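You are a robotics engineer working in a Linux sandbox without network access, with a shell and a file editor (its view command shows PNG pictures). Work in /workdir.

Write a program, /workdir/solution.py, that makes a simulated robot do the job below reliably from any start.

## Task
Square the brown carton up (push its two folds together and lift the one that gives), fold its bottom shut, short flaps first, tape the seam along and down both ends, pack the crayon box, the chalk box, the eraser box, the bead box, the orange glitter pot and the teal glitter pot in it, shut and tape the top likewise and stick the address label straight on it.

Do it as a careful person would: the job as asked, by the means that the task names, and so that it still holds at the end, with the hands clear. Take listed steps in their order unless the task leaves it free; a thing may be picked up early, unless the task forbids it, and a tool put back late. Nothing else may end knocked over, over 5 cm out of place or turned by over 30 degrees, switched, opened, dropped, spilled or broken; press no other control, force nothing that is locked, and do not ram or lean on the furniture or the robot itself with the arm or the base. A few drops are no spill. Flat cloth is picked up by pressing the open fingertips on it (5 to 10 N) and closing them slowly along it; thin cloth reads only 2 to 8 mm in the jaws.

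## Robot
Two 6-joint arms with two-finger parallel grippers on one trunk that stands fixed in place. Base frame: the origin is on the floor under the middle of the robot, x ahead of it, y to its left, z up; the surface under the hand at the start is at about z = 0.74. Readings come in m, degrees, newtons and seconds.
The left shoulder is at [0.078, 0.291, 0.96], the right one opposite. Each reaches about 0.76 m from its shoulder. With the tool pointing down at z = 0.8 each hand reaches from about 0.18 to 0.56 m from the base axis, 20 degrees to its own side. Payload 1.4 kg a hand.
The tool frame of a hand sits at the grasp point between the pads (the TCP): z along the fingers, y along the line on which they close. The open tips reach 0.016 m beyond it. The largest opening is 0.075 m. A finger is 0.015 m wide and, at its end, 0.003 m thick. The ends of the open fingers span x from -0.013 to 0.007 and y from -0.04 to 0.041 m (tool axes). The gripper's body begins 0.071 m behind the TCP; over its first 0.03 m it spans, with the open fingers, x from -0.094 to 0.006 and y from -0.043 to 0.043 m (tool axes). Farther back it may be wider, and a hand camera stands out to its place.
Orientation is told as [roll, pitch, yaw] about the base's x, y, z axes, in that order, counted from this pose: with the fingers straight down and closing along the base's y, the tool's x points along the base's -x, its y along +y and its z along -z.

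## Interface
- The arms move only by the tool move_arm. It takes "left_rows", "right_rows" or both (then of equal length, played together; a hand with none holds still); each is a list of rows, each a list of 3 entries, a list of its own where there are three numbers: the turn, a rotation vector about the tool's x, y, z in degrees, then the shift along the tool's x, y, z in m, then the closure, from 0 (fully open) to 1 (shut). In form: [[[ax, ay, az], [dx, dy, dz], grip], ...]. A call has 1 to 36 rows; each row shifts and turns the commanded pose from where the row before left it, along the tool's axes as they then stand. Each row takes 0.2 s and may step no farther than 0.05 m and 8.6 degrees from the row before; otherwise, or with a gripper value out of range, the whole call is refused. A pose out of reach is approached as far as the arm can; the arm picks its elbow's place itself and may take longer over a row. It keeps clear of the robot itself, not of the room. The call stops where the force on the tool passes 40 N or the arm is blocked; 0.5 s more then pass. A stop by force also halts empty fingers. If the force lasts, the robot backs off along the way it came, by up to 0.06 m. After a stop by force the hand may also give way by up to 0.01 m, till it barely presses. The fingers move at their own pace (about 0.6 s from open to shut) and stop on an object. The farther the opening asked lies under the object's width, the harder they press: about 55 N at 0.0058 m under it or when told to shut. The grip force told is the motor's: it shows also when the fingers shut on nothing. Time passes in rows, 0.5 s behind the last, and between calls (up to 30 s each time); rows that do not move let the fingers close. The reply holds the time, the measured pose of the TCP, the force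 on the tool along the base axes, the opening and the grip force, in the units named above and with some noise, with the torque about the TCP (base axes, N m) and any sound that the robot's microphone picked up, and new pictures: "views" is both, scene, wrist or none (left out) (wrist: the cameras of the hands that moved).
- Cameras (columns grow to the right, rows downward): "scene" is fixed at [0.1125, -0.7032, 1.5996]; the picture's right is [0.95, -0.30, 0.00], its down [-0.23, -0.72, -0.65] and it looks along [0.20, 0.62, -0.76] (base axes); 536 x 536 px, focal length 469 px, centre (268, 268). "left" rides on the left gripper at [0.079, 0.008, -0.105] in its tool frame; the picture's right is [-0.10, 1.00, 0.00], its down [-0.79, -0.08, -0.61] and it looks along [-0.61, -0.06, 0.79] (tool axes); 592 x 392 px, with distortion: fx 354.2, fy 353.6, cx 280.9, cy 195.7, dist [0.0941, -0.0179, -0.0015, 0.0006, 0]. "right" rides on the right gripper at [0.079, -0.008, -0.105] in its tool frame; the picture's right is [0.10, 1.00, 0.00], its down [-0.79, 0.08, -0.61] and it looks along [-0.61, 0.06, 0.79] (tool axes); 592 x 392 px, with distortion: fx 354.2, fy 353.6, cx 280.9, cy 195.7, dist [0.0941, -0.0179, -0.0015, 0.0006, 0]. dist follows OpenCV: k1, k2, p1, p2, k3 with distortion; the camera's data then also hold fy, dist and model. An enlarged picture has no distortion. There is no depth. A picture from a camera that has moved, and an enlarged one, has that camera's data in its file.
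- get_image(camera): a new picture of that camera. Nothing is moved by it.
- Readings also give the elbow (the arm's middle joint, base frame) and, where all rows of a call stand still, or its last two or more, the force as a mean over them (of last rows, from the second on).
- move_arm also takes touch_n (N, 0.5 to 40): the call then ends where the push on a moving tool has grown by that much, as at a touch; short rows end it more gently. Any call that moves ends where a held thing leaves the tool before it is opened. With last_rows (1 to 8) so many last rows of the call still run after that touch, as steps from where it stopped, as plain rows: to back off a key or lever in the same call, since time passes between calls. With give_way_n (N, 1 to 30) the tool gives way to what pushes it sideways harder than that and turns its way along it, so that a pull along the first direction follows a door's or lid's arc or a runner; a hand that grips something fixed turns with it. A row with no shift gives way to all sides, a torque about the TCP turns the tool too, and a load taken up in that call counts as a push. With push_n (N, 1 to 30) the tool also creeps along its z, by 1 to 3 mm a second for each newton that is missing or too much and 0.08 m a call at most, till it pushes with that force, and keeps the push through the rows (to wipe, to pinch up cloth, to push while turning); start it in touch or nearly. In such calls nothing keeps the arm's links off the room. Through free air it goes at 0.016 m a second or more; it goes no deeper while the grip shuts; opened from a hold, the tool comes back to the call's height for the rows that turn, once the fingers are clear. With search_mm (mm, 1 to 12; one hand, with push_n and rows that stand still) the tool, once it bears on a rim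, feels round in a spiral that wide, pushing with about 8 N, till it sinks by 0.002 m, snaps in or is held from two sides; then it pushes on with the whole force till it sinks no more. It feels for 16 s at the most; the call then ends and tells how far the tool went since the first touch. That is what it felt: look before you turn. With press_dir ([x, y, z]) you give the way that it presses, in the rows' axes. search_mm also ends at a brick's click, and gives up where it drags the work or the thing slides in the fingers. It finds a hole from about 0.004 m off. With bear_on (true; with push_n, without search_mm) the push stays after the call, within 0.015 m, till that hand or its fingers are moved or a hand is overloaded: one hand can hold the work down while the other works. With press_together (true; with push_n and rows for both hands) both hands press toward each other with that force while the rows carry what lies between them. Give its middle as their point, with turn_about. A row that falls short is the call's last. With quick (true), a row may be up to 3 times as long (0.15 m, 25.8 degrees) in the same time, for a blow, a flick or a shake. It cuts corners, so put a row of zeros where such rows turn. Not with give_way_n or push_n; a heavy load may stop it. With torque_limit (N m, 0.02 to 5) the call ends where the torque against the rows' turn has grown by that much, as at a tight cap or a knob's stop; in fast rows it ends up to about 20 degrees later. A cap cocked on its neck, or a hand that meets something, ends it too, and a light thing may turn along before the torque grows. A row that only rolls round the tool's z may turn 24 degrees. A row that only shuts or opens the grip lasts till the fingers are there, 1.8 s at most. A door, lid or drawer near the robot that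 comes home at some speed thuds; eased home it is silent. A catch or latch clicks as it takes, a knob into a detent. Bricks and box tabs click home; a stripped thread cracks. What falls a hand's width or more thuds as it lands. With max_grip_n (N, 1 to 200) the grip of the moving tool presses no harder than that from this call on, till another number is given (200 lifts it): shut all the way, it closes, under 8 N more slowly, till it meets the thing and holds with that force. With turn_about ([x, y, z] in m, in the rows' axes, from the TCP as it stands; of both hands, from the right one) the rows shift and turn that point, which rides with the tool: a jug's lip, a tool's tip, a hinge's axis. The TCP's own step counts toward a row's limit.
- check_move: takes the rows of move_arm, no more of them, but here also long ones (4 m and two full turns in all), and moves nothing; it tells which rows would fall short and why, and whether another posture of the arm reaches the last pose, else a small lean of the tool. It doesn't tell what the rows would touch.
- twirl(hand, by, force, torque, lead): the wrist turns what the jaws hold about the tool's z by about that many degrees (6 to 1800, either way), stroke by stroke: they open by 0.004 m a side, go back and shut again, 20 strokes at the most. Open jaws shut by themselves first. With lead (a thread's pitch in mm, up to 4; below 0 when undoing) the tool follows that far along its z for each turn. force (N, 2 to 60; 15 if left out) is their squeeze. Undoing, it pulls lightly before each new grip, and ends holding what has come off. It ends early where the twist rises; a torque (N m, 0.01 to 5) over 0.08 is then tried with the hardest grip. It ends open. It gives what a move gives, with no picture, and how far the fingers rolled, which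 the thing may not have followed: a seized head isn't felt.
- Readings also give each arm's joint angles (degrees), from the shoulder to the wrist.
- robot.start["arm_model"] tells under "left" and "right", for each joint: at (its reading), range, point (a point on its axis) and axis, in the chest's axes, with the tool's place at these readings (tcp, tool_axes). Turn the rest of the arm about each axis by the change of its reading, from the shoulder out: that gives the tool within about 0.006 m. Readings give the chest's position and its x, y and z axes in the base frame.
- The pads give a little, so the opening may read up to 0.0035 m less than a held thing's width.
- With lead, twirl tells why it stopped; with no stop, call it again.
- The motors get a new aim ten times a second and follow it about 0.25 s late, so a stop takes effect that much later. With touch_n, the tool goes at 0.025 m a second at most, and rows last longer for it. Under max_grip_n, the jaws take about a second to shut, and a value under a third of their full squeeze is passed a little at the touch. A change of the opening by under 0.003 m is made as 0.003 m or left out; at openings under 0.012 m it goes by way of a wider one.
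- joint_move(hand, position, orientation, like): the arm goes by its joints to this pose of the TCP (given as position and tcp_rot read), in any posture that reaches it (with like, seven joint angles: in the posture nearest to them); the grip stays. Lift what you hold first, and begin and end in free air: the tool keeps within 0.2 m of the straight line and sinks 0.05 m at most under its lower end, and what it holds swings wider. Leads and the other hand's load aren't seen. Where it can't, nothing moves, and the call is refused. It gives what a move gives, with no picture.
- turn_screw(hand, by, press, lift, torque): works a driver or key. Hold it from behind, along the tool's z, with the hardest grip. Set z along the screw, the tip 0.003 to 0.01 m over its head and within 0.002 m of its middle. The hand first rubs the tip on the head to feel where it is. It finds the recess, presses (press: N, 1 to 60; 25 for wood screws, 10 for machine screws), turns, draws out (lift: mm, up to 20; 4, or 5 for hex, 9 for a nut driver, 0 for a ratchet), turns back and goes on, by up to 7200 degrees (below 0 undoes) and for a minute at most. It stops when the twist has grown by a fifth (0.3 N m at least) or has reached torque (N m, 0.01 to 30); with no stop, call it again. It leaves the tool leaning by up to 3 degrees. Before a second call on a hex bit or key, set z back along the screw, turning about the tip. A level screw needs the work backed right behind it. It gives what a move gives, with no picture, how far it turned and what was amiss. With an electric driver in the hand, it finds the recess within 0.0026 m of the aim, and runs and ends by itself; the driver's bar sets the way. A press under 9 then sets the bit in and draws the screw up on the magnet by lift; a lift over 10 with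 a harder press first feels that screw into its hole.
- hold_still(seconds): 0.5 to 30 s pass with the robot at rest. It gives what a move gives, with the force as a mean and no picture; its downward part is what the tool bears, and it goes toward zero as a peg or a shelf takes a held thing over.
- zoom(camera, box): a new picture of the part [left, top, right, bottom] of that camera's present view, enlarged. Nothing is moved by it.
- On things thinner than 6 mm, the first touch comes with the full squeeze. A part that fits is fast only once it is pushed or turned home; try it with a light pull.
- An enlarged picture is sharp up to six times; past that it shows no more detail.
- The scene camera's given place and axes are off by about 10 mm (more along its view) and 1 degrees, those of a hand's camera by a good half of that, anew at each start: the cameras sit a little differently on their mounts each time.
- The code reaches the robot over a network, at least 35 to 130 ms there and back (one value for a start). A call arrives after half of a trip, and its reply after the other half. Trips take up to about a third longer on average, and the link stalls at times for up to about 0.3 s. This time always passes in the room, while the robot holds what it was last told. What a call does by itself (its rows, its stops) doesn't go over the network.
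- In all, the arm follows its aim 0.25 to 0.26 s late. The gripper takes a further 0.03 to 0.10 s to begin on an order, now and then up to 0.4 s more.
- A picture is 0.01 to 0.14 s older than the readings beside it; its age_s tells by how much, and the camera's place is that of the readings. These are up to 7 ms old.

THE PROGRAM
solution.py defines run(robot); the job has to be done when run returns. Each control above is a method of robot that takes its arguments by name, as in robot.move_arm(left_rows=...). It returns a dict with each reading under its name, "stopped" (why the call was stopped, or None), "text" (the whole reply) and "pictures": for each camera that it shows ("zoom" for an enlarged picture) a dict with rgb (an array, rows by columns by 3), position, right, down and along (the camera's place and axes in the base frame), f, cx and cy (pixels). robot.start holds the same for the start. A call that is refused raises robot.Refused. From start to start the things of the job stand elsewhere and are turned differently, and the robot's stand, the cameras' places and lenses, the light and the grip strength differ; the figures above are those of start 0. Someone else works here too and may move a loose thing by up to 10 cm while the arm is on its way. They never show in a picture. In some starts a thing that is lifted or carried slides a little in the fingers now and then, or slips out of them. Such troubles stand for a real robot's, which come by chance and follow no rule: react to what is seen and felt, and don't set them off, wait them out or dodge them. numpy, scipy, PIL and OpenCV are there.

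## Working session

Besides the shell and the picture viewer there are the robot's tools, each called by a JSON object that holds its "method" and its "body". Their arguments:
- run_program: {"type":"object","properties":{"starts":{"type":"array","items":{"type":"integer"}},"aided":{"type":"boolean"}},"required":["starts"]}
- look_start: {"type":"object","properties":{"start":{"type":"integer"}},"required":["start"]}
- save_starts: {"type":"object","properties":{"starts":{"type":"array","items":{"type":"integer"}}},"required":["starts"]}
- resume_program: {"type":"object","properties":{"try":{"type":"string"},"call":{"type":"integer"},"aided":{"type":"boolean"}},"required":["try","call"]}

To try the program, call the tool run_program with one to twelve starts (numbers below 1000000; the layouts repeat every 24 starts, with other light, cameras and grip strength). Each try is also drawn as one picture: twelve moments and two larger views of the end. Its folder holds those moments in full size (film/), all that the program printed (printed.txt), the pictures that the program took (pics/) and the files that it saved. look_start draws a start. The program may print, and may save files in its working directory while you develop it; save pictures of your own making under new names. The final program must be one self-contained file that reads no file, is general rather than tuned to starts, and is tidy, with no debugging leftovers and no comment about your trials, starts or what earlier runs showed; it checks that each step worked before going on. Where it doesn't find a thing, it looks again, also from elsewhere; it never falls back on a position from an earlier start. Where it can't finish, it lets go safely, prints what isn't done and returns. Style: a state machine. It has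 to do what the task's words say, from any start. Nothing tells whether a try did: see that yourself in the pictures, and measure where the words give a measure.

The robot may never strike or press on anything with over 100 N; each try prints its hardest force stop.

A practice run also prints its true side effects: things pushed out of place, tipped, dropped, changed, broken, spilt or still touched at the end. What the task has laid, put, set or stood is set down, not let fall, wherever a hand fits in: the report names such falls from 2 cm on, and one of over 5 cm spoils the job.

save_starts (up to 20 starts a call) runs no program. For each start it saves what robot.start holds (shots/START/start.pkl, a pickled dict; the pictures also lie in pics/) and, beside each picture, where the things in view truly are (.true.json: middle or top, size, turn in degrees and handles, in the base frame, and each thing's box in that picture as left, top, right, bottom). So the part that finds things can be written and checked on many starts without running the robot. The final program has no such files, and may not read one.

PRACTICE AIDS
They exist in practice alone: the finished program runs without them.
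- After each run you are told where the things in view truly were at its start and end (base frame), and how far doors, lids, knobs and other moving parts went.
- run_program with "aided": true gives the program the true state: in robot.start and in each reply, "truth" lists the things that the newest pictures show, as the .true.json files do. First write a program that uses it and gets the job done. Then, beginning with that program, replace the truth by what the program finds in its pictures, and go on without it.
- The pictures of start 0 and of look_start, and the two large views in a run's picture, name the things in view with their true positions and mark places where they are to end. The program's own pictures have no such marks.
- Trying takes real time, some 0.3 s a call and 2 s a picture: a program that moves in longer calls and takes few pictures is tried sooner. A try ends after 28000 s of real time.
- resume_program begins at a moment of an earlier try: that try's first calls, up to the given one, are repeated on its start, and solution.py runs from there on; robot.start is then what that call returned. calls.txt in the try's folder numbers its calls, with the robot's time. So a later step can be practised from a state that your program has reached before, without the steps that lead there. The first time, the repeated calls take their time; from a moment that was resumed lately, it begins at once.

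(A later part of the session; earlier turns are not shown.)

```bash
cd /workdir && cat src/d_body.py src/e_flat.py src/f_carton.py
```

```text
# ---------------------------------------------------------------- moving and looking

STAND = block(BASE, (-.16, -.44, .5), (.16, .44, .935))
MAST = block(BASE, (-.16, -.05, .8), (-.03, .05, 1.7))
CLUTTER = block(BASE, (.15, -1, .5), (1.2, 1, .80))
PARK = {"left": Pose(vec(.24, .56, .95), rot(Z, 40) @ DOWN), "right": Pose(vec(.13, -.6, .95), rot(Z, -62) @ DOWN)}
TABLE_TOP = block(BASE, (.15, -1, .5), (1.2, 1, TABLE))
ELBOW_ROOM, FREE_AIR = .025, .022
FREE = np.zeros(3)
SIGHT = unit(vec(0, -.15, 1))
ATTITUDES = np.array([pointing(toward, tilt, roll) for toward in range(-120, 121, 20) for tilt in (12, 24, 36, 48, 60, 72)
                      for roll in range(-180, 180, 30)])


def crowding(rooms, enough=18):
    """The cost of the poses on a way (last axis) that have less than enough room."""
    return (np.maximum(enough - rooms, 0) ** 2).sum(-1)


def smoothest(rooms, costs=0.0):
    """One attitude for each row of rooms, with room in each and little turning between them."""
    turns = np.degrees(np.arccos(np.clip((np.einsum("aij,bij->ab", ATTITUDES, ATTITUDES) - 1) / 2, -1, 1)))
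    total, choices = 30 * ATTITUDES[:, 2, 2], []
    for cost in crowding(rooms[:, :, None]) + costs:
        steps = total + .04 * turns ** 2
        choices.append(steps.argmin(1))
        total = steps.min(1) + cost
    chosen = [total.argmin()]
    for choice in choices[:0:-1]:
        chosen.insert(0, choice[chosen[0]])
    log("  attitudes", ints([r[c] for r, c in zip(rooms, chosen)]), ints(100 * ATTITUDES[chosen[0], :, 2]), ints(100 * ATTITUDES[chosen[-1], :, 2]))
    return ATTITUDES[chosen]


class Body:
    """Both arms and the cameras, worked in true coordinates."""

    def __init__(self, robot):
        self.robot = robot
        self.arms = {hand: Arm(hand, robot.start) for hand in HANDS}
        self.left, self.right = self.arms["left"], self.arms["right"]
        self.scene = Camera(robot.start["pictures"]["scene"])
        self.scene_error = BASE
        self.gains = {name: np.ones(3) for name in HANDS + ("scene",)}
        self.things = {}
        self.random = np.random.default_rng(1)
        self.interrupted = None

    def read(self, reply):
        for arm in self.arms.values():
            arm.read(reply)
        return reply

    def other(self, hand):
        return self.right if hand == "left" else self.left

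    def play(self, paths, **options):
        """Run rows of (motor angles, grip, force) for one or both hands; tell whether all of them ran.

        Each joint is told a little more than wanted, to make up for its friction."""
        count = max(len(path) for path in paths.values())
        commands = {hand: [] for hand in paths}
        for hand, path in paths.items():
            arm = self.arms[hand]
            aim, lead = arm.aim, arm.lead
            for q, grip, force in list(path) + [path[-1]] * (count - len(path)):
                pushed = np.clip(lead + 4 * (q - aim), np.minimum(lead, -FRICTION), np.maximum(lead, FRICTION))
                aim, lead, bias = q, pushed, arm.bias_for(q, force)
                p, R, _, _ = chain(hand, np.clip(aim + lead + bias, LIMITS[:, 0] + .5, LIMITS[:, 1] - .5))
                commands[hand].append((Pose(p[0], R[0]), grip, aim, lead, bias, force))
        steps, origins = {hand: [] for hand in paths}, []
        for k in range(count):
            spans = {hand: (commands[hand][k - 1][0] if k else self.arms[hand].sent, commands[hand][k][0])
                     for hand in paths}
            parts = int(max(max(norm(b.p - a.p) / .0495, norm(rotvec(a.R.T @ b.R)) / 8.5)
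                            for a, b in spans.values())) + 1
            origins += [k] * parts
            for hand, (a, b) in spans.items():
                steps[hand] += [(a.toward(b, (n + 1) / parts),) + commands[hand][k][1:] for n in range(parts)]
        for first in range(0, len(origins), 36):
            if self.send({hand: rows[first:first + 36] for hand, rows in steps.items()}, options):
                continue
            emptied = re.search(r"row (\d+).*the held thing left", self.interrupted)
            if not emptied:
                return False
            done = origins[min(first + int(emptied.group(1)), len(origins)) - 1]
            return self.play({hand: path[min(done, len(path) - 1):] for hand, path in paths.items()}, **options)
        return True

    def send(self, steps, options):
        arguments = dict(options)
        for hand, rows in steps.items():
            arm = self.arms[hand]
            arguments[hand + "_rows"] = []
            for pose, arm.grip, arm.aim, arm.lead, arm.bias, arm.force in rows:
                step = arm.sent.inverse() @ pose
                arguments[hand + "_rows"].append([rotvec(step.R).tolist(), step.p.tolist(), float(arm.grip)])
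                arm.sent = pose
        reply = self.read(self.robot.move_arm(**arguments))
        self.interrupted = reply["stopped"] or ("out of reach" if "out of reach" in reply["text"] else None)
        if self.interrupted:
            for hand in steps:
                arm = self.arms[hand]
                arm.sent, arm.aim, arm.force = read_pose(reply, hand), arm.q, np.zeros(3)
                arm.lead = arm.bias = np.zeros(6)
        return not self.interrupted

    def move(self, left=None, right=None, speed=.15, spin=35, **options):
        """Take the hands through poses in straight lines, in step with each other.

        An entry is a pose, a grip, a force to press with, or a tuple of these."""
        ways = {hand: way if isinstance(way, list) else [way]
                for hand, way in (("left", left), ("right", right)) if way is not None}
        paths = {hand: [] for hand in ways}
        now = {hand: [self.arms[hand].aimed, self.arms[hand].grip, self.arms[hand].force] for hand in ways}
        for k in range(max(len(way) for way in ways.values())):
            goals = {hand: list(now[hand]) for hand in ways}
            for hand, way in ways.items():
                entry = way[min(k, len(way) - 1)]
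                for part in entry if type(entry) is tuple else [entry]:
                    goals[hand][0 if isinstance(part, Pose) else 1 + np.ndim(part)] = part
            rows = int(max(max(norm(goals[hand][0].p - now[hand][0].p) / speed,
                               norm(rotvec(now[hand][0].R.T @ goals[hand][0].R)) / spin,
                               norm(goals[hand][2] - now[hand][2]) / 12)
                           for hand in ways) * 5 - 1e-3) + 1
            for hand, (goal, grip, force) in goals.items():
                start, _, before = now[hand]
                paths[hand] += [(self.arms[hand].angles(start.toward(goal, part)), grip,
                                 before + part * (force - before)) for part in np.arange(1, rows + 1) / rows]
            now = goals
        for hand, path in paths.items():
            if room_in_joints([row[0] for row in path]).min() < min(-3, room_in_joints(self.arms[hand].aim) - 1):
                raise Trouble(f"the {hand} arm cannot reach")
        return self.play(paths, **options)

    def settle(self, *hands, within=.0015, tries=3):
        """In free air, work off what friction and load have left of the way."""
        for _ in range(tries):
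            paths = {}
            for arm in (self.arms[hand] for hand in hands):
                pose, aimed = arm.pose, arm.aimed
                if norm(pose.p - aimed.p) + .002 * norm(rotvec(pose.R.T @ aimed.R)) > within + .001:
                    short = arm.aim - arm.q + WIND_UP * arm.strain
                    way = np.sign(short)
                    enough = np.maximum(way * arm.lead + np.abs(short), np.minimum(
                        .85 * FRICTION, way * arm.strain + 1.7 * FRICTION))
                    arm.lead = np.where(np.abs(short) > .12, way * np.minimum(enough, 4 + arm.weight), arm.lead)
                    paths[arm.hand] = [(arm.aim, arm.grip, arm.force)] * 2
            if not paths or not self.play(paths):
                return

    def bear(self, hand, way, most=5.0, speed=.06):
        """Go through (pose, force) steps against something that yields, pressing harder where the hand lags."""
        more = np.zeros(3)
        for pose, force in way:
            self.move(**{hand: (pose, force + more)}, speed=speed)
            more = more + .7 * self.arms[hand].wanting
            more *= min(1, most / (norm(more) + 1e-9))

    def shut(self, hand, force=200):
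        """Close the jaws with at most this force, and wait until they are at rest."""
        for _ in range(4):
            before = self.arms[hand].width
            self.move(**{hand: [1] * 3}, max_grip_n=force)
            if before - self.arms[hand].width < .001:
                return

    def wait(self, seconds):
        self.read(self.robot.hold_still(seconds=seconds))

    def clearance(self, hand, q, obstacles, partner=None, width=None, touched=()):
        """For each row of motor angles, the least distance of the arm and its load from things.

        Only the fingertips may meet what is `touched`; `partner` is the other arm's motor angles."""
        middles, radii = self.arms[hand].balls(q, width)
        gaps = [(distance_to(box, middles) - radii).min(1) for box in obstacles]
        gaps += [np.delete(distance_to(box, middles) - radii, TIP_BALLS, 1).min(1) + .004 for box in touched]
        slim = np.minimum(radii[4:], .022)
        gaps += [(distance_to(box, middles[:, 4:]) - slim).min(1) for box in (STAND, MAST)]
        own = np.linalg.norm(middles[:, 9:, None] - middles[:, None, :3], axis=-1)
        gaps.append((own - radii[9:, None] - radii[:3]).min((1, 2)) - .04)
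        if partner is not None:
            theirs, their_radii = self.other(hand).balls(partner)
            apart = np.linalg.norm(middles[:, :, None] - theirs[0], axis=-1)
            gaps.append((apart - radii[:, None] - their_radii).min((1, 2)) - ELBOW_ROOM)
        return np.min(gaps, 0)

    def ease(self, hand, poses, obstacles=(), **more):
        """For a stack of poses: the room at each, in degrees or millimetres, whichever is less."""
        q = self.arms[hand].angles(poses)
        room = room_in_joints(q)
        hopeful = room > -5
        if hopeful.any():
            room[hopeful] = np.minimum(room[hopeful], 1000 * self.clearance(hand, q[hopeful], obstacles, **more) + 5)
        return room

    def easiest(self, hand, ways, obstacles=(), **more):
        """For ways of equally many poses: the least room on each."""
        poses = stack([pose for way in ways for pose in way])
        return self.ease(hand, poses, obstacles, **more).reshape(len(ways), -1).min(1)

    def attitude(self, hand, points, obstacles, touched, partners, enough=18):
        """The tool axes with the most room for shut fingertips at these points, wherever the other arm is."""
        rooms = [self.ease(hand, tip_at(point, ATTITUDES), obstacles, width=0, touched=touched) for point in points]
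        chosen = np.argsort(-np.min(rooms, 0))[:250]
        rooms = [room[chosen] for room in rooms] + [
            self.ease(hand, tip_at(point, ATTITUDES[chosen]), width=0, partner=q) for q in partners for point in points[1:]]
        best = np.argmin(crowding(np.transpose(rooms), enough) + 30 * ATTITUDES[chosen, 2, 2])
        log("  attitude", hand, ints(np.array(rooms)[:, best]), ints(100 * ATTITUDES[chosen[best], :, 2]))
        return ATTITUDES[chosen[best]]

    def rooms(self, hand, points, obstacles, touched):
        """The room for shut fingertips at each point (rows) in each attitude; `touched` has a list for each point."""
        return np.array([self.ease(hand, tip_at(point, ATTITUDES), obstacles, width=0, touched=near)
                         for point, near in zip(points, touched)])

    @property
    def outlines(self):
        """What a hand in free air keeps away from."""
        return [CLUTTER, *(getattr(thing, "hull", thing) for thing in self.things.values())]

    @property
    def surroundings(self):
        """All things but the carton."""
        return [thing for name, thing in self.things.items() if name != "carton"]

    @property
    def solids(self):
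        """The same in detail, for a hand that is in among it."""
        return [TABLE_TOP, *(part for thing in self.things.values() for part in getattr(thing, "panels", [thing]))]

    def way_out(self, hand, q, width=None):
        """Motor angles of a short straight way from these angles into free air."""
        arm, more = self.arms[hand], dict(partner=self.other(hand).q, width=width)
        if self.clearance(hand, q[None], self.outlines, **more)[0] > FREE_AIR:
            return q[None]
        pose, count = arm.pose_at(q), 1500
        mix, scatter, length = self.random.uniform((0, 0, .015), (1, 1, .2), (count, 3)).T[:, :, None]
        shift = length * unit(mix * Z - (1 - mix) * pose.R[:, 2] + .5 * scatter * self.random.normal(size=(count, 3)))
        turn = 2.5 * length * scatter * self.random.normal(size=(count, 3))

        def angles(chosen, parts):
            R = Rotation.from_rotvec((turn[chosen, None] * parts[:, None] ** 2).reshape(-1, 3)).as_matrix()
            tips = pose @ TIP + (shift[chosen, None] * parts[:, None]).reshape(-1, 3)
            return arm.angles(tip_at(tips, R @ pose.R))

        least_room = min(3.0, room_in_joints(q))
        ends = angles(np.arange(count), np.ones(1))
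        lack = np.maximum(FREE_AIR - self.clearance(hand, ends, self.outlines, **more),
                          .01 * (least_room - room_in_joints(ends))).clip(0)
        cost = length[:, 0] + .1 * np.linalg.norm(turn, axis=1) + 20 * lack
        chosen, parts = np.argsort(cost)[:160], np.linspace(0, 1, 11)
        ways = angles(chosen, parts)
        gaps = self.clearance(hand, ways, self.solids, **more).reshape(len(chosen), -1)
        wanted = np.minimum(.015, gaps[:, :1] + .25 * length[chosen] * parts)
        lack = np.maximum(wanted - gaps, .01 * (least_room - room_in_joints(ways).reshape(gaps.shape))).max(1)
        best = np.argmin(cost[chosen] + 20 * lack)
        if lack[best] > .004 or cost[chosen[best]] > .25: log("way_out", hand, "lack %.3f cost %.2f start %.3f" % (lack[best], cost[chosen[best]], gaps[0, 0]))
        return ways.reshape(len(chosen), -1, 6)[best]

    def route(self, hand, start, goal, width=None):
        """Motor angles of a way through free air: straight, or by one or two stops."""
        more = dict(obstacles=self.outlines, partner=self.other(hand).q, width=width)
        ends = np.array([start, goal])
        at_ends = self.clearance(hand, ends, **more) - .003
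        room = min(3.0, *room_in_joints(ends))

        def shortfall(stops):
            q = np.vstack([np.linspace(a, b, int(np.abs(b - a).max() / 2.5) + 2) for a, b in zip(stops, stops[1:])])
            wanted = np.minimum(.03, (at_ends + .0007 * np.abs(q[:, None] - ends).max(-1)).min(1))
            return max((wanted - self.clearance(hand, q, **more)).max(), .01 * (room - room_in_joints(q).min()))
< truncated lines 273-340 >
...22]) @ arm.mount.R)

    def picture(self, name, box=None):
        """A picture, or an enlarged part of one, in the table's usual colours and with the camera's true pose."""
        if box is None:
            camera = Camera(self.robot.get_image(camera=name)["pictures"][name])
        else:
            camera = Camera(self.robot.zoom(camera=name, box=[int(side) for side in box])["pictures"]["zoom"])
        gains = colour_gains(camera.rgb)
        if gains is not None:
            self.gains[name] = gains
        camera.rgb = camera.rgb * self.gains[name].astype(np.float32)
        camera.pose = self.scene_error @ camera.pose if name == "scene" else self.arms[name].pose @ self.eye(name)
        for arm in self.arms.values():
            middles, radii = arm.balls(arm.q[None])
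            camera.hide(middles[0], radii)
        return camera

    def look(self, around, size=.25):
        """The scene camera's picture, enlarged round a point."""
        seen = self.scene.placed(self.scene_error @ self.scene.pose)
        rows, columns = seen.clear.shape
        half = min(seen.f[0] * size / norm(around - seen.pose.p), rows / 2 - 1)
        u, v = np.clip(seen.project(around), half, vec(columns, rows) - half - 1)
        return self.picture("scene", (u - half, v - half, u + half, v + half))

    def overview(self):
        """The scene camera's whole picture at twice its size, pieced together from four."""
        v, u = (side // 2 for side in self.scene.clear.shape)
        pieces = [[self.picture("scene", (left, top, left + u, top + v)) for left in (0, u)] for top in (0, v)]
        camera = pieces[0][0]
        camera.rgb, camera.clear = (np.vstack([np.hstack([getattr(piece, part) for piece in row]) for row in pieces])
                                    for part in ("rgb", "clear"))
        return camera

    def viewpoint(self, hand, target, distance, R):
        """The tool pose with these axes whose camera has the target over the fingertips."""
        return Pose(target - R @ (self.eye(hand) @ (distance * SIGHT)), R)

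    def view(self, hand, target, distance=.28, side=Z):
        """A picture of a target by a hand's camera, from as near to one side as the arm easily gets."""
        arm, poses = self.arms[hand], self.viewpoint(hand, target, distance, ATTITUDES)
        rooms = self.ease(hand, poses, self.outlines, partner=self.other(hand).q)
        best = np.argmin(crowding(rooms[:, None], 28) + 300 * ATTITUDES @ self.eye(hand).R @ SIGHT @ unit(side)
                         + .15 * np.abs(arm.angles(poses) - arm.aim).sum(1))
        self.travel(hand, Pose(poses.p[best], poses.R[best]))
        self.wait(.5)
        return self.picture(hand)

    @property
    def idle(self):
        """The hands that neither hold nor press anything."""
        return [hand for hand, arm in self.arms.items() if arm.held is None and not arm.force.any()]

    def unblock(self, points):
        """Park the idle hands that hide some of these points from the scene camera."""
        eye = self.scene.pose.p
        for hand in self.idle:
            middles, radii = self.arms[hand].balls(self.arms[hand].q[None])
            if (np.linalg.norm(np.cross(unit(points - eye)[:, None], middles[0] - eye), axis=-1) < radii).any(1).mean() > .08:
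                self.park(hand)

# ---------------------------------------------------------------- the flat carton and the calibration

# The flat carton's frame: x from the fold that stays to the fold that gives, y toward its top flaps.
LOW, HIGH = .007, .0123
FLAT_RIM = strokes([segment for s in (1, -1) for segment in (
    ((-.172, s * .1173, LOW), (-.04, s * .1173, HIGH), (0, s, 0), 10),
    ((-.02, s * .1213, HIGH), (.172, s * .1213, HIGH), (0, s, 0), 12),
    ((-.1763, s * .052, LOW), (-.1763, s * .11, LOW), (-1, 0, 0), 5),
    ((.1763, s * .054, HIGH), (.1763, s * .114, HIGH), (1, 0, 0), 5),
    ((s * .1795, -.036, (LOW, HIGH)[s > 0]), (s * .1795, .036, (LOW, HIGH)[s > 0]), (s, 0, 0), 5))])
FLAT_SLITS = strokes([((x, s * .054, HIGH), (x, s * .11, HIGH), (out, 0, 0), 5)
                      for s in (1, -1) for x, out in ((-.0327, 1), (-.0276, -1))])


def board_on_table(inner, near_inner, near_outer, outer):
    drop = near_inner[..., 0] - near_outer[..., 0]
    return np.where(is_board(inner) & is_table(outer) & (drop > 5), drop, 0)


def board_at_slit(inner, near_inner, near_outer, outer):
    drop = near_inner[..., 0] - near_outer[..., 0]
    return np.where(is_board(inner) & (near_outer[..., 0] < .75 * inner[..., 0]) & (drop > 12), drop, 0)


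def flat_edges(camera, flat, reach, slits=True):
    parts = []
    for (points, along, outward), judge in [(FLAT_RIM, board_on_table), (FLAT_SLITS, board_at_slit)][:1 + slits]:
        found, pixels, normals = find_edges(camera, flat @ points, along @ flat.R.T, outward @ flat.R.T,
                                            reach, judge)
        parts.append((points[found], pixels[found], normals[found]))
    return Edges(*(np.vstack(column) for column in zip(*parts)))


def aligned_on_flat(camera, flat, first_reach=45):
    """The flat carton's edges in a picture whose camera may be off by several degrees."""
    def moved(x):
        return camera.placed(Pose(camera.pose.p + x[:3] * .01, from_rotvec(x[3:] * 4) @ camera.pose.R))

    x = np.zeros(6)
    for reach in (first_reach, first_reach / 2, 12, 6, 3, 3):
        edges = flat_edges(moved(x), flat, reach, slits=reach < 7)
        if len(edges.points) < 20:
            return None
        x = least_squares(lambda x: np.r_[edge_misfit(moved(x), edges, flat), x * reach / 12], x,
                          loss="soft_l1", f_scale=max(reach / 8, .4)).x
    return edges if np.median(np.abs(edge_misfit(moved(x), edges, flat))) < .7 else None


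def spot_flat(camera):
    """Roughly where the flat carton lies in a picture, or None."""
    step = .005
    points = grid((.05, -.55), (.95, .65), step, TABLE + HIGH)
    pixels = camera.project(points)
    colours = camera.sample(pixels, camera.smooth(1.0))
    evidence = (is_board(colours).astype(np.float32) - is_table(colours)) * camera.shows(pixels)
    offsets = grid((-.25, -.25), (.2501, .2501), step, 0)
    scores = []
    for yaw in range(0, 180, 3):
        beyond = (np.abs(offsets @ rot(Z, yaw))[..., :2] - vec(.178, .119)).max(-1)
        shape = np.where(beyond < 0, 1, np.where(beyond < .02, -.6, 0)).astype(np.float32)
        scores.append(cv2.filter2D(evidence, -1, shape / (beyond < 0).sum(), borderType=cv2.BORDER_CONSTANT))
    turn, row, column = np.unravel_index(np.argmax(scores), np.shape(scores))
    if np.max(scores) < .6:
        return None
    return level(*points[row, column, :2], TABLE, 3.0 * turn)


def facing_of_flat(camera, flat):
    """The flat carton's frame, turned round if its slits lie toward the other end; None if unseen."""
    counts = []
    both = [flat, flat @ level(0, 0, 0, 180)]
    for frame in both:
        edges = aligned_on_flat(camera, frame, 24)
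        counts.append(0 if edges is None else int((np.abs(edges.points[:, 0] + .03) < .004).sum()))
    return both[int(np.argmax(counts))] if max(counts) >= min(counts) + 3 else None


def flat_from_edges(cameras, flat):
    """The flat carton's frame as calibrated cameras see it, or None if they don't agree on it."""
    x = np.zeros(3)

    def moved(x):
        return flat @ level(x[0], x[1], 0, x[2] * 300)

    for reach in (25, 12, 5, 3):
        edges = [flat_edges(camera, moved(x), reach, slits=reach < 7) for camera in cameras]
        if sum(len(e.points) for e in edges) < 25:
            return None
        fit = least_squares(lambda x: np.concatenate([edge_misfit(camera, e, moved(x))
                                                      for camera, e in zip(cameras, edges)] + [x * 20]),
                            x, loss="soft_l1", f_scale=max(reach / 8, .5))
        x = fit.x
    return moved(x) if np.median(np.abs(fit.fun)) < 1.5 else None


def calibration_poses(body, hand, flat, count):
    """Reachable poses, as unlike each other as may be, from which the camera sees the carton."""
    arm, random = body.arms[hand], body.random
    obstacles = body.outlines
    poses = []
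    for _ in range(3000):
        R = (rot(Z, random.uniform(-150, 150)) @ rot(Y, random.uniform(-80, 30)) @ rot(X, random.uniform(-35, 35))
             @ DOWN @ rot(Z, random.uniform(-180, 180)))
        pose = body.viewpoint(hand, flat @ vec(0, 0, HIGH), random.uniform(.28, .44), R)
        if (R @ arm.mount.R)[2, 2] < -.65 and arm.room(pose) > 10 and pose.p[0] > .24 and len(poses) < 150:
            if body.clearance(hand, arm.angles(pose), obstacles, body.other(hand).q)[0] > .04:
                poses.append(pose)
    q = np.array([arm.angles(pose) for pose in poses]) * vec(1.5, 1, 1, 1, 1, .6)
    chosen = [0]
    while len(chosen) < min(count, len(poses)):
        chosen.append(int(np.linalg.norm(q[:, None] - q[chosen], axis=-1).min(1).argmax()))
    order, at = [], arm.aim * vec(1.5, 1, 1, 1, 1, .6)
    while chosen:
        order.append(min(chosen, key=lambda k: norm(q[k] - at)))
        chosen.remove(order[-1])
        at = q[order[-1]]
    return [poses[k] for k in order]


def fingertips(cameras):
    """The pixels of both open fingertips, from what stays dark in all pictures of a hand's camera."""
    brightest = cv2.GaussianBlur(np.percentile([c.rgb.max(-1) for c in cameras], 80, axis=0), (0, 0), .6)
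    fine = cv2.resize(brightest, None, fx=4, fy=4, interpolation=cv2.INTER_LINEAR) < 115
    labels, _ = ndimage.label(fine)
    rows, columns = np.nonzero(np.isin(labels, labels[-20][fine[-20]]))
    tips = []
    for side in (columns < 4 * cameras[0].c[0], columns > 4 * cameras[0].c[0]):
        if not side.any():
            return None
        top = side & (rows < rows[side].min() + 12)
        tips.append((columns[top].mean(), rows[side].min()))
    return (np.array(tips) + .5) / 4 - .5


Sighting = namedtuple("Sighting", "q camera edges")


def calibrate(body, flat, sightings, scene):
    """Fit the errors of both arms and of the scene camera, and the carton's place, to all edges seen.

    Returns the carton's frame and the usual misfit in pixels."""
    def unpack(x):
        errors = {hand: USUAL_ERRORS + ERROR_SPREAD * x[22 * k:22 * k + 22] for k, hand in enumerate(HANDS)}
        return errors, BASE.turned(from_rotvec(x[47:50]), body.scene.pose.p).shifted(.01 * x[44:47]), \
            flat @ level(.05 * x[50], .05 * x[51], 0, 10 * x[52])

    tips = {hand: fingertips([s.camera for s in seen]) for hand, seen in sightings.items()}

    def misfits(x):
        errors, scene_error, frame = unpack(x)
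        parts = [.5 * edge_misfit(s.camera.placed(scene_error @ s.camera.pose), s.edges, frame) for s in scene]
        for hand, seen in sightings.items():
            mount, e = body.arms[hand].mount, errors[hand]
            eye = Pose(mount.p + e[16:19], from_rotvec(e[19:22]) @ mount.R)
            p, R, _ = true_chain(hand, np.array([s.q for s in seen]), e)
            parts += [edge_misfit(s.camera.placed(Pose(p[k], R[k]) @ eye), s.edges, frame) for k, s in enumerate(seen)]
            if tips[hand] is not None:
                corners = vec((.005, -.0389, .016), (.005, .0389, .016))
                parts.append(np.tile((seen[0].camera.placed(eye).project(corners) - tips[hand]).ravel(), 8))
        return parts

    x = np.zeros(53)
    for scale in (8.0, 1.0):
        x = least_squares(lambda x: np.concatenate([np.arcsinh(m / scale) * scale / 2.5 for m in misfits(x)] + [x]),
                          x, max_nfev=20).x
    errors, body.scene_error, frame = unpack(x)
    for hand in HANDS:
        body.arms[hand].errors = errors[hand]
    return frame, [float(np.median(np.abs(m))) for m in misfits(x)]



# ---------------------------------------------------------------- the opened carton

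LONG, SHORT, FLAP, SKIN = .2135, .1535, .075, .0018
NEAR, FAR, RIGHT, LEFT = range(4)
HINGE_HEIGHT = (.0425, .0425, .0465, .0465)
HALF_WIDTH = (SHORT / 2, SHORT / 2, LONG / 2, LONG / 2)
SLIT = .0035


class Carton(namedtuple("Carton", "pose corner upper lower")):
    """The carton about its middle: x along the long walls, z toward the flaps being worked on.

    `corner` is the angle between its walls. `upper` and `lower` hold the angles of the flaps at the
    two ends (0 open, 90 shut), named as they stand for taping: the short ones NEAR and FAR, then
    the long ones RIGHT and LEFT."""

    def hinge(self, side, end=1):
        """A flap's hinge: x points into the carton, z along the open flap."""
        across = SHORT / 2 * vec(cos(self.corner), sin(self.corner), 0)
        place, yaw = [(-LONG / 2 * X, self.corner - 90), (LONG / 2 * X, self.corner + 90),
                      (-across, 90), (across, -90)][side]
        turn = rot(Z, yaw) if end > 0 else rot(Z, yaw) @ rot(X, 180)
        return self.pose @ Pose(place + end * HINGE_HEIGHT[side] * Z, turn)

    def flap_frame(self, side, end=1, angle=None):
        angle = (self.upper if end > 0 else self.lower)[side] if angle is None else angle
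        return self.hinge(side, end) @ Pose(np.zeros(3), rot(Y, angle))

    def flap(self, side, end=1, angle=None):
        half = HALF_WIDTH[side] - SLIT
        return block(self.flap_frame(side, end, angle), (-SKIN, -half, 0), (SKIN, half, FLAP))

    def flaps_up(self, but):
        """The upper flaps that still stand, but for one."""
        return [self.flap(side) for side in range(4) if side != but and self.upper[side] < 80]

    def wall(self, side):
        half = HALF_WIDTH[side]
        return block(self.hinge(side), (-SKIN, -half, -2 * HINGE_HEIGHT[side]), (SKIN, half, 0))

    @property
    def walls(self):
        return [self.wall(side) for side in range(4)]

    @property
    def panels(self):
        return self.walls + [self.flap(side, end) for end in (1, -1) for side in range(4)]

    @property
    def hull(self):
        """The smallest box along its own axes that holds it."""
        points = self.pose.local(np.vstack([corners_of(panel) for panel in self.panels]))
        return block(self.pose, points.min(0), points.max(0))

    def on_flap(self, side, angle, radius=.055, along=0.0):
        """Where a fingertip is when it bears on the outside of an upper flap."""
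        return self.flap_frame(side, 1, angle) @ vec(-.004, along, radius)

    def folded(self, sides, angle):
        return self._replace(upper=tuple(angle if side in sides else was for side, was in enumerate(self.upper)))


OPEN, SHUT = (0.0,) * 4, (90.0,) * 4
CORNERS = vec(*[(x, y, z) for x in (-1, 1) for y in (-1, 1) for z in (-1, 1)])


def corners_of(box):
    return box.pose @ (CORNERS * box.half)


def standing(x, y, yaw, corner=90.0, upper=OPEN, lower=OPEN):
    """The carton standing on its lower flaps, open or shut."""
    height = HINGE_HEIGHT[LEFT] + (FLAP if lower == OPEN else SKIN)
    return Carton(level(x, y, TABLE + height, yaw), corner, upper, lower)
```

```bash
cd /workdir && sed -n 270,343p src/d_body.py; cat src/g1_square.py src/g2_flaps.py
```

```text
            q = np.vstack([np.linspace(a, b, int(np.abs(b - a).max() / 2.5) + 2) for a, b in zip(stops, stops[1:])])
            wanted = np.minimum(.03, (at_ends + .0007 * np.abs(q[:, None] - ends).max(-1)).min(1))
            return max((wanted - self.clearance(hand, q, **more)).max(), .01 * (room - room_in_joints(q).min()))

        ways = [[start, goal]]
        for k in range(400):
            spread = vec(20, 22, 22, 25, 18, 10) * (.2 + k / 200)
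            parts = [self.random.uniform(.15, .85)] if k % 2 else [.15, .85]
            lifted = spread * (self.random.normal(size=6) - vec(0, .7, .2, .3, 0, 0))
            ways.append([start] + [start + part * (goal - start) + lifted
                                   + .4 * spread * self.random.normal(size=6) for part in parts] + [goal])
        ways.sort(key=lambda stops: sum(norm((b - a) * vec(2, 2, 2, 1, 1, .5)) for a, b in zip(stops, stops[1:])))
        best, least = None, np.inf
        for k in range(1200):
            stops = ways[k] if k < len(ways) else [start, *(
                stop + 5 * self.random.normal(size=6) for stop in (best if len(best) > 2 else ways[1])[1:-1]), goal]
            lack = shortfall(stops)
            if lack < least:
                best, least = stops, lack
            if least <= .00001 * k:
                return best
        raise Trouble(f"no free way for the {hand} arm")

    def leave(self, hand):
        """Draw the hand out from among things."""
        return self.follow(hand, [(self.way_out(hand, self.arms[hand].aim), .45, self.arms[hand].grip)])

    def travel(self, hand, pose, grip=None, pace=1.0):
        """Go to a pose through free air, round whatever is in the way."""
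        arm = self.arms[hand]
        goal = arm.angles(pose)
        if room_in_joints(goal) < -3:
            raise Trouble(f"the {hand} arm cannot reach")
        width = None if grip is None else WIDEST * (1 - grip)
        out, into = self.way_out(hand, arm.aim), self.way_out(hand, goal, width)[::-1]
        across = self.route(hand, out[-1], into[0], None if grip is None else max(width, arm.width))
        grip = arm.grip if grip is None else grip
        return self.follow(hand, [(out, .45, arm.grip), (np.array(across), pace, grip), (into, .45, grip)])

    def follow(self, hand, legs):
        """Run legs of (stops, pace, grip), straight in the motors' angles from stop to stop."""
        path = []
        for stops, pace, grip in legs:
            if len(stops) < 2:
                continue
            q = np.vstack([np.linspace(a, b, 12, endpoint=False) for a, b in zip(stops, stops[1:])] + [stops[-1]])
            p, R, _, _ = chain(hand, q)
            turns = Rotation.from_matrix(R[:-1].transpose(0, 2, 1) @ R[1:]).magnitude()
            rows = np.max([np.linalg.norm(np.diff(p, axis=0), axis=1) / .042, np.degrees(turns) / 7.5,
                           np.abs(np.diff(q, axis=0)).max(1) / 11], 0) / pace
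            rows = np.r_[0, np.cumsum(rows)]
            times = np.r_[np.linspace(0, rows[-1], int(rows[-1]) + 2)[1:], rows[-1]]
            path += [(vec(*(np.interp(t, rows, joint) for joint in q.T)), grip, FREE) for t in times]
        return not path or self.play({hand: path})

    def approach(self, hand, pose, grip=None, back=.05):
        """Travel to where a straight run along the fingers leads to the pose."""
        for _ in range(3):
            if self.travel(hand, drawn_back(pose, back), grip):
                return self.settle(hand)
        raise Trouble(f"the {hand} arm is held up: {self.interrupted}")

    def park(self, *hands):
        for hand in hands:
            if norm(self.arms[hand].aimed.p - PARK[hand].p) > .03:
                self.travel(hand, PARK[hand])

    def eye(self, hand):
        """The true pose of a hand's camera in the tool's axes."""
        arm = self.arms[hand]
        return Pose(arm.mount.p + arm.errors[16:19], from_rotvec(arm.errors[19:22]) @ arm.mount.R)

    def picture(self, name, box=None):
        """A picture, or an enlarged part of one, in the table's usual colours and with the camera's true pose."""


# ---------------------------------------------------------------- sliding, squaring and standing up

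FLAT_HALF = vec(.18, .1215, .0065)
FLAT_CLAMPS = [(vec(-.184, 0, .003), vec(.184, 0, .003))] + [
    (vec(x, .125, .003), vec(x, -.125, .003)) for x in (-.12, -.065, 0, .065, .12)]
CARTON_CLAMPS = [(vec(-LONG / 2 - .006, 0, 0), vec(LONG / 2 + .006, 0, 0))] + [
    (vec(x, SHORT / 2 + .006, 0), vec(x, -SHORT / 2 - .006, 0)) for x in (-.06, 0, .06)]


def flat_block(flat):
    return Block(flat.shifted(FLAT_HALF[2] * Z), FLAT_HALF)


def slide(body, way, shapes, clamps, obstacles, press=4 * X):
    """Clamp a thing between a fingertip of each hand and slide it through frames, as far as the arms allow.

    `press` is the force toward the other finger (x) and upward (z). Returns how many frames it has come by."""
    touched = [[TABLE_TOP, shape] for shape in shapes]
    plans = []
    for clamp in clamps + [clamp[::-1] for clamp in clamps]:
        spots = np.array([frame @ np.array(clamp) for frame in way])
        apart = (spots[:, 0] - spots[:, 1])[:, 1] > -.03
        if apart[:2].all():
            rooms = [body.rooms(hand, spots[:, k], obstacles, touched) for k, hand in enumerate(HANDS)]
            least = np.minimum.accumulate(np.where(apart, np.min([room.max(1) for room in rooms], 0), -9))
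            count = int((least > 6).sum())
            plans.append((count + .01 * least[count - 1], count, spots, rooms))
    for _, count, spots, rooms in sorted(plans, key=lambda plan: -plan[0]):
        if count < 2:
            break
        inward = unit((spots[:count, ::-1] - spots[:count]) * vec(1, 1, 0))
        poses = [[tip_at(*both) for both in zip(spots[:, k], smoothest(rooms[k][:count], -25 * inward[:, k] @ ATTITUDES[:, :, 2].T))]
                 for k in range(2)]
        gaps = [body.clearance("left", body.left.angles(left)[None], [], body.right.angles(right), 0)[0]
                for left, right in zip(*poses)]
        count = int((np.minimum.accumulate(gaps) > .003).sum())
        if count < 2:
            continue
        log("  slide", count, "of", len(way), ints(1000 * way[0].local(spots[0, 0])), ints(1000 * np.array(gaps)))
        for k, hand in enumerate(HANDS):
            body.approach(hand, poses[k][0].shifted(.02 * Z - .016 * inward[0, k]), 1, 0)
        body.move(*([poses[k][0].shifted(-.016 * inward[0, k]), poses[k][0]] for k in range(2)), speed=.04)
        body.move(*([(pose, press[0] * toward + press[2] * Z) for pose, toward in zip(poses[k][:count], inward[:, k])]
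                    for k in range(2)), speed=.06, spin=20)
        last = [poses[k][count - 1].shifted(-.016 * inward[count - 1, k]) for k in range(2)]
        body.move(*([FREE, pose, pose.shifted(.02 * Z)] for pose in last), speed=.06)
        return count
    return 0


class Squaring:
    """The left fingertip backs the fold that stays; the right one pushes the other fold, lifts it and leads
    it over the top, well beyond square, because the board springs back."""

    OPENING = ((35, 10), (45, 6), (60, 4), (75, 3), (90, 2), (105, 2))
    PITCHES = (-20, -10, 0, 10, 20, 30)

    def __init__(self, body, flat):
        self.body, self.flat, self.pitch, self.room = body, flat, {}, 99.0
        for hand, keys in (("left", lambda: [self.finger("left", -.192, .015, -8), self.backing(15), self.backing(105)]),
                           ("right", lambda: [self.finger("right", .19, .003, 30), *map(self.leading, (45, 90, 134))])):
            ways = []
            for self.pitch[hand] in self.PITCHES:
                ways.append(keys())
            rooms = body.easiest(hand, ways, [body.things[name] for name in ("card", "feeder") if name in body.things], width=0)
            best = np.argmin(crowding(rooms[:, None], 14) + np.abs(self.PITCHES))
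            self.pitch[hand], self.room = self.PITCHES[best], min(self.room, rooms[best])

    def finger(self, hand, x, z, lean):
        pitch = self.pitch[hand]
        return self.flat @ tip_at(vec(x, 0, z + .006 * abs(sin(pitch))), rot(X, pitch) @ rot(Z, 90) @ rot(X, lean) @ DOWN)

    @staticmethod
    def fold(corner):
        """Where the fold that stays is: it is pushed along, to keep the other in reach."""
        return -.18 + .065 * min(corner - 15, 75) / 75

    def backing(self, corner):
        return self.finger("left", self.fold(corner) - .004, .004, -8 - 37 * (corner - 15) / 90)

    def leading(self, corner):
        return self.finger("right", self.fold(corner) + LONG + SHORT * cos(corner) + .002 * sin(corner),
                           .002 + SHORT * sin(corner), np.interp(corner, [0, 90, 135], [30, 40, 35]))

    def lying(self, corner):
        middle = vec(self.fold(90) + LONG / 2 + SHORT / 2 * cos(corner), 0, SKIN + SHORT / 2 * sin(corner))
        return Carton(self.flat @ Pose(middle, rot(X, 90)), corner, OPEN, OPEN)

    def reach(self):
        self.body.travel("left", self.finger("left", -.196, .07, -8), 1)
        self.body.travel("right", self.finger("right", .2, .07, 30), 1)

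    def pop(self, force=18):
        body, along = self.body, self.flat.R[:, 0]
        left, right = (lambda *key, hand=hand: self.finger(hand, *key) for hand in HANDS)
        body.move(left(-.192, .015, -8), right(.197, .015, 30))
        body.settle("left", "right")
        body.move([left(-.192, .002, -8), left(-.184, .003, -8)], [right(.197, .002, 30), right(.183, .002, 30)], speed=.04)
        body.move([force * along] * 3, [-force * along, right(.178, .04, 30), right(.172, .06, 30)], speed=.035)
        return norm(body.left.tip - body.right.tip) < LONG + SHORT - .004

    def open(self, beyond=134):
        body, along = self.body, self.flat.R[:, 0]
        body.move([(self.backing(corner), force * along) for corner, force in self.OPENING],
                  [(self.leading(corner), -force * along - 3 * Z * (corner > 70)) for corner, force in self.OPENING],
                  speed=.07)
        fold = self.fold(90)
        body.move([(self.finger("left", fold - .034, .02, -45), FREE), self.finger("left", fold - .074, .07, -30),
                   self.finger("left", fold - .104, .15, -15)], -3.5 * Z)
        body.move(right=[self.leading(corner) for corner in np.linspace(115, beyond, 3)], speed=.08)
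        last = self.leading(beyond)
        body.move(right=[(last.shifted(.01 * along + .03 * Z), FREE), last.shifted(.06 * along + .075 * Z),
                         last.shifted(.16 * along + .09 * Z)], speed=.1)


class StandingUp:
    """The left hand pinches the bottom flap that lies on top, lifts the tube by it and stands it on its other end."""

    PARTS = (.15, .25, .35, .42, .5, .6, .7, .8, .9, 1)

    def __init__(self, body, lying, upright):
        self.body, self.start, self.end = body, lying.hinge(LEFT), upright.hinge(LEFT)
        self.turn, self.axis = wrap(upright.pose.yaw - lying.pose.yaw), lying.pose.R[:, 0]
        options = [(bend, lean, side, first, last) for bend in (15, 25, 35, 45) for lean in (-15, 0, 15) for side in (1, -1)
                   for first in range(-45, 46, 15) for last in [first]]
        rooms = body.easiest("left", [[self.before(option)] + [self.pose(part, option) for part in (0, .35, .6, .9, 1)]
                                      for option in options], body.surroundings, width=.02)
        best = np.argmin(crowding(rooms[:, None], 12) + [1.5 * bend - .6 * lean for bend, lean, *_ in options])
        self.option, self.room = options[best], rooms[best]

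    def pose(self, part, option):
        bend, lean, side, skew, _ = option
        R = rot(Z, self.turn * np.interp(part, [.3, .9], [0, 1])) @ rot(self.axis, -np.interp(part, [0, .7, 1], [0, 85, 90]))
        p = self.start.p + np.interp(part, [.15, .9], [0, 1]) * (self.end.p - self.start.p)
        p[2] = np.interp(part, [0, .15, .35, .5, .7, .9, 1], [self.start.p[2], .95, .985, .985, .955, .93, self.end.p[2]])
        flap = Pose(p, R @ self.start.R @ rot(Y, -np.interp(part, [0, .3, 1], [bend, 10, lean])))
        return flap @ Pose(vec(0, .02, .048), axes(sin(skew) * Y - cos(skew) * Z, y=side * X))

    def before(self, option):
        return self.pose(0, option).shifted(.06 * self.start.R[:, 2] - .008 * Z)

    def reach(self):
        self.body.approach("left", self.before(self.option), 0, 0)

    def pinch(self):
        on = self.pose(0, self.option)
        self.body.move(left=[on.shifted(-.005 * Z), on, 1, 1, 1, 1], speed=.06)
        return .001 < self.body.left.width < .008

    def lift(self):
        body = self.body
        body.move(left=[self.pose(part, self.option) for part in self.PARTS], speed=.1, spin=30)
        body.settle("left", tries=1)
        body.move(left=[closure(.04)] * 3)
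        body.move(left=body.left.aimed.shifted(.06 * Z), speed=.08)


# ---------------------------------------------------------------- folding flaps
#
# The empty carton is so light that a push from the side tips or drags it. So a flap is either pinched
# and turned, or pressed from above with the slanted edge of the shut fingers (the claw).

Key = namedtuple("Key", "angle lean width radius centred", defaults=(False,))
TOE, BALL, ARCH, HEEL = vec((-.0105, 0, .016), (-.025, 0, -.012), (-.064, 0, -.043), (-.091, 0, -.052))
SPAN = (.07, -62, 1)
STANCES = [(y / 1000, skew, swing) for y in range(-20, 21, 5) for skew in range(0, 25, 3) for swing in range(-10, 11, 5)]


def astride(carton, side, hold, key):
    """The tool pose whose outer fingertip lies on a flap at the key's angle, or whose jaws are centred on it.

    A hold is the place along the hinge, the hand's skew along the hinge and which way round it is."""
    along, skew, flip = hold
    R = carton.flap_frame(side, 1, key.lean).R
    point = carton.flap_frame(side, 1, key.angle) @ vec(-SKIN, along, key.radius)
    return tip_at(point + R[:, 0] * (SKIN if key.centred else max(key.width / 2, SKIN)),
                  R @ axes(vec(0, sin(skew), -cos(skew)), y=flip * X))


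def holds(low, high):
    return [(along / 100, skew, flip) for along in range(low, high + 1) for skew in range(-64, 65, 4) for flip in (1, -1)]


def clear_of(angle, width=.045):
    return Key(angle, angle, width, .09, True)


def pinch_keys(start, *angles):
    return [clear_of(start), Key(start, start, .045, .045, True)] + [Key(a, a, 0, .045) for a in angles]


def best_hold(body, hand, side, keys, cartons, options, partners=(None,)):
    """The hold with the most room for all keys, and its poses. The last carton and partner go on to the end."""
    cartons, partners = (list(given) + [given[-1]] * len(keys) for given in (cartons, partners))
    rooms = np.transpose([body.ease(hand, stack([astride(carton, side, hold, key) for hold in options]),
                                    [TABLE_TOP] + carton.flaps_up(side), width=key.width, partner=partner)
                          for key, carton, partner in zip(keys, cartons, partners)])
    best = np.argmin(crowding(rooms) + [.2 * abs(skew) + 200 * abs(along) for along, skew, _ in options])
    log("  hold", hand, "NFRL"[side], options[best], ints(rooms[best]))
    return options[best], [astride(carton, side, options[best], key) for key, carton in zip(keys, cartons)]


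def claw(carton, side, stance, angle, radius, part, tilt):
    """The tool pose that lays a part of the claw on a short flap, the toe toward the near end."""
    y, skew, swing = stance
    point = carton.flap_frame(side, 1, angle) @ vec(-SKIN, 0, radius) + y * carton.pose.R[:, 1]
    skew = skew + 170 * max(point[2] - carton.hinge(side).p[2], 0) + .25 * (40 - tilt)
    R = carton.pose.R @ rot(Z, swing) @ rot(X, skew) @ pointing(180, tilt, 180)
    return Pose(point - R @ part, R)


def far_keys(start, *ends):
    return ([(start, FLAP + .02, ARCH, 40)] + [(a, FLAP, ARCH, 40) for a in np.linspace(start, max(68, start + 6), 4)]
            + [(angle, radius, HEEL, 40) for angle, radius in ends])


def near_keys(start):
    return ([(start, FLAP + .02, BALL, 30)] + [(a, FLAP, BALL, 30) for a in np.linspace(start, max(45, start + 6), 4)]
            + [(max(62, start + 12), .047, TOE, 30), (80, .047, TOE, 26), (92, .047, TOE, 22)])


def best_stance(body, carton, side, keys, obstacles, liking=lambda stance: 0):
    ways = [[claw(carton, side, stance, *key) for key in keys] for stance in STANCES]
    rooms = body.ease("right", stack([pose for way in ways for pose in way]), obstacles, width=0).reshape(len(ways), -1)
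    best = np.argmin(crowding(rooms) + [liking(o) + .5 * o[1] + .3 * abs(o[2]) for o in STANCES])
    log("  stance", "NF"[side], STANCES[best], ints(rooms[best]))
    return STANCES[best], ways[best]


def press_flap(body, carton, side, keys, way):
    """Lead the claw from above a short flap down onto it, mostly downward so that the table holds the carton."""
    def force(angle):
        lean = np.clip(90 - angle, 0, 15)
        return min(3 / sin(max(angle, 0) + lean), 7) * (sin(lean) * carton.hinge(side).R[:, 0] - cos(lean) * Z)

    body.right.presses_at = BALL if side == NEAR else ARCH
    body.approach("right", way[0], 1, 0)
    body.move(right=way[1], speed=.06)
    body.bear("right", [(pose, force(key[0])) for pose, key in zip(way[2:], keys[2:])])


def cup(carton, swing, tilt, width=.05):
    """Open fingertips on the two walls that meet between the near and the right wall."""
    across = vec(cos(carton.corner), sin(carton.corner), 0)
    b, a = np.linalg.solve(np.column_stack([across, -X])[:2], width * vec(-sin(swing), cos(swing)))
    middle = -LONG / 2 * X - SHORT / 2 * across + (a * X + b * across) / 2 - .006 * vec(cos(swing), sin(swing), 0)
    return tip_at(carton.pose @ (middle + .0275 * Z), pointing(carton.pose.yaw + swing, tilt))


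def cups(body, carton, goal, partners):
    """The left hand's poses for taking the carton by its corner, and for holding it at the goal."""
    options = vec(*[(swing, tilt) for swing in range(10, 46, 5) for tilt in range(30, 71, 5)])
    room = np.min([body.ease("left", stack([cup(goal, *o) for o in options]), [TABLE_TOP], partner=partner, width=.05)
                   for partner in partners[3:5]], 0)
    last = options[np.argmax(np.minimum(room, 20) - .1 * abs(options[:, 0] - 30))]
    log("  cup", last, round(room.max()))
    room = body.easiest("left", [[drawn_back(cup(carton, *o), d) for d in (.04, 0)] for o in options], [TABLE_TOP],
                        partner=partners[1], width=.05)
    first = options[np.argmax(np.minimum(room, 15) - .1 * abs(options - last).sum(1))]
    log("  cup", first, round(room.max()))
    return cup(carton, *first), cup(goal, *last)


def lean_far_flap(body, carton, goal=None):
    """Pinch the far flap and lean it in. With a goal, first bring the carton there and square it by a corner."""
    keys = pinch_keys(carton.upper[FAR], 0, 25, 55) + [Key(28, 28, .045, .045, True), clear_of(28)]
    _, way = best_hold(body, "right", FAR, keys, [carton, carton, goal or carton], holds(-4, 4))
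    body.approach("right", way[0], closure(.045), 0)
    body.move(right=[way[1], 1, 1, 1, 1], speed=.08)
    if goal:
        first, last = cups(body, carton, goal, body.right.angles(stack(way)))
        body.approach("left", first, closure(.05), .04)
        body.move(left=first, speed=.06)
        body.move(last, way[2], speed=.05, spin=20)
    body.move(right=[(way[3], -1.5 * Z), way[4], (way[5], FREE)] + [closure(.045)] * 3 + [way[6]], speed=.08, spin=30)
    if goal:
        body.move(left=drawn_back(body.left.aimed, .04), speed=.08)


def crease_far_flap(body, carton):
    """Bend the far flap so far in that it stays between the long ones and keeps the tube square."""
    keys = far_keys(carton.upper[FAR], (90, .05), (108, .05))
    stance, way = best_stance(body, carton, FAR, keys, carton.flaps_up(FAR))
    press_flap(body, carton, FAR, keys, way)
    body.move(right=[(claw(carton, FAR, stance, 75, .05, HEEL, 40), FREE), way[2], way[0]], speed=.1)


class Folding:
    """The plan for shutting the upper flaps, and its steps."""

    def __init__(self, body, carton):
        self.carton = carton
        self.shorts_down = carton.folded([NEAR, FAR], 90)
        self.one_down = self.shorts_down.folded([LEFT], 90)
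        longs = [carton.flap(LEFT), carton.flap(RIGHT)]
        self.foot_keys = far_keys(carton.upper[FAR], (90, .046), (96, .045), (97, .052))
        stance, self.foot = best_stance(body, carton, FAR, self.foot_keys, longs, lambda o: 4000 * o[0] - 2 * o[2])
        self.lift = [claw(carton, FAR, stance, *key, 40)
                     for key in ((80, .05, HEEL), (45, FLAP, ARCH), (25, FLAP + .035, ARCH))]
        self.toe_keys = near_keys(carton.upper[NEAR])
        _, self.toe = best_stance(body, carton, NEAR, self.toe_keys, longs, lambda o: 4000 * o[0])
        q = body.right.angles(stack([self.toe[-1], self.foot[-1], self.lift[-1]]))

        keys = pinch_keys(carton.upper[LEFT], 15, 33, 52, 69) + [clear_of(69, .02)]
        hold, self.turn = best_hold(body, "left", LEFT, keys, [self.shorts_down], holds(-9, -7), q[[0, 1, 1, 1, 2]])
        self.fork = [astride(carton, LEFT, (along,) + hold[1:], Key(0, 0, .035, radius, True))
                     for along, radius in ((-.078, .05), (-.07, .012), (-.068, -.006))]

        keys = pinch_keys(carton.upper[RIGHT], 20, 45, 65) + [Key(35, 35, .03, .045, True), clear_of(35)]
        _, self.lean = best_hold(body, "left", RIGHT, keys, [self.one_down], holds(5, 9))
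        self.span = [astride(carton, RIGHT, SPAN, Key(angle, 0, .07, radius))
                     for angle, radius in ((20, .056), (45, .055), (70, .048), (90, .041))]
        pin = [carton.on_flap(LEFT, angle, radius, .06) for angle, radius in ((69, .048), (90, .04))]
        partners = body.left.angles(stack([*self.turn[5:], self.lean[1], self.lean[4], self.span[0], self.span[-1]]))
        R = body.attitude("right", [pin[0] + .03 * Z, *pin], [carton.flap(RIGHT), carton.flap(RIGHT, 1, 45)],
                          [self.one_down.flap(LEFT)], partners)
        self.pin = [tip_at(point, R) for point in pin]

    def short_flaps(self, body):
        """The right claw folds the near flap, a left finger takes it over, and the claw then stands on both."""
        press_flap(body, self.carton, NEAR, self.toe_keys, self.toe); dbg("near")
        body.things["carton"] = self.carton.folded([NEAR], 90)
        body.approach("left", self.turn[0], closure(.035), 0)
        body.move([self.fork[0], (self.fork[1], -1 * Z), (self.fork[2], -5 * Z)], speed=.06)
        body.move(right=[(self.toe[-2].shifted(.015 * Z), FREE), self.toe[3]], speed=.1)
        press_flap(body, self.carton, FAR, self.foot_keys[:-1], self.foot[:-1]); dbg("toe")
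        body.right.presses_at = (TOE + HEEL) / 2
        body.move((self.turn[1], FREE), (self.foot[-1], -5 * Z), speed=.08); dbg("foot")

    def left_flap(self, body):
        """The left hand turns the left flap over the short ones, and a right fingertip pins it."""
        body.move(left=[1, 1, 1, 1, self.turn[2], (self.turn[3], -2 * Z)], speed=.05, spin=25)
        body.move(right=[(pose, FREE) for pose in self.lift], speed=.08, spin=25)
        body.bear("left", [(pose, -3 * Z) for pose in self.turn[4:6]]); dbg("68")
        body.things["carton"] = self.shorts_down.folded([LEFT], 69)
        body.right.presses_at = TIP
        body.approach("right", self.pin[0].shifted(.03 * Z), 1, 0); arms("above")
        body.move(right=(self.pin[0], -5 * Z), speed=.06); dbg("on")
        body.move(left=[(closure(.02), FREE)] * 2 + [self.turn[6], drawn_back(self.turn[6], .02)], speed=.08); dbg("out")
        body.move(right=(self.pin[1], -6 * Z), speed=.04); arms("flat")
        body.move(right=-12 * Z); dbg("pinned")
        body.things["carton"] = self.one_down

    def right_flap(self, body):
        """The left hand leans the right flap in, presses it down and holds both long flaps with its open jaws."""
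        body.approach("left", self.lean[0], closure(.045), 0)
        body.move(left=[self.lean[1], 1, 1, 1, 1, *self.lean[2:6], *[closure(.045)] * 3, self.lean[6]], speed=.08, spin=30)
        body.things["carton"] = self.one_down.folded([RIGHT], 32); dbg("leaned")
        body.approach("left", self.span[0].shifted(.04 * Z), closure(.07), 0)
        pushes = [force * self.carton.flap_frame(RIGHT, 1, angle).R[:, 0] for angle, force in ((20, 0), (45, 1), (70, 4), (90, 4))]
        body.move(left=[*zip(self.span, pushes), -14 * Z], speed=.06); dbg("both")
        body.things["carton"] = self.one_down.folded([RIGHT], 90)
        body.move(right=[FREE, body.right.aimed.shifted(.04 * Z)], speed=.1)
```

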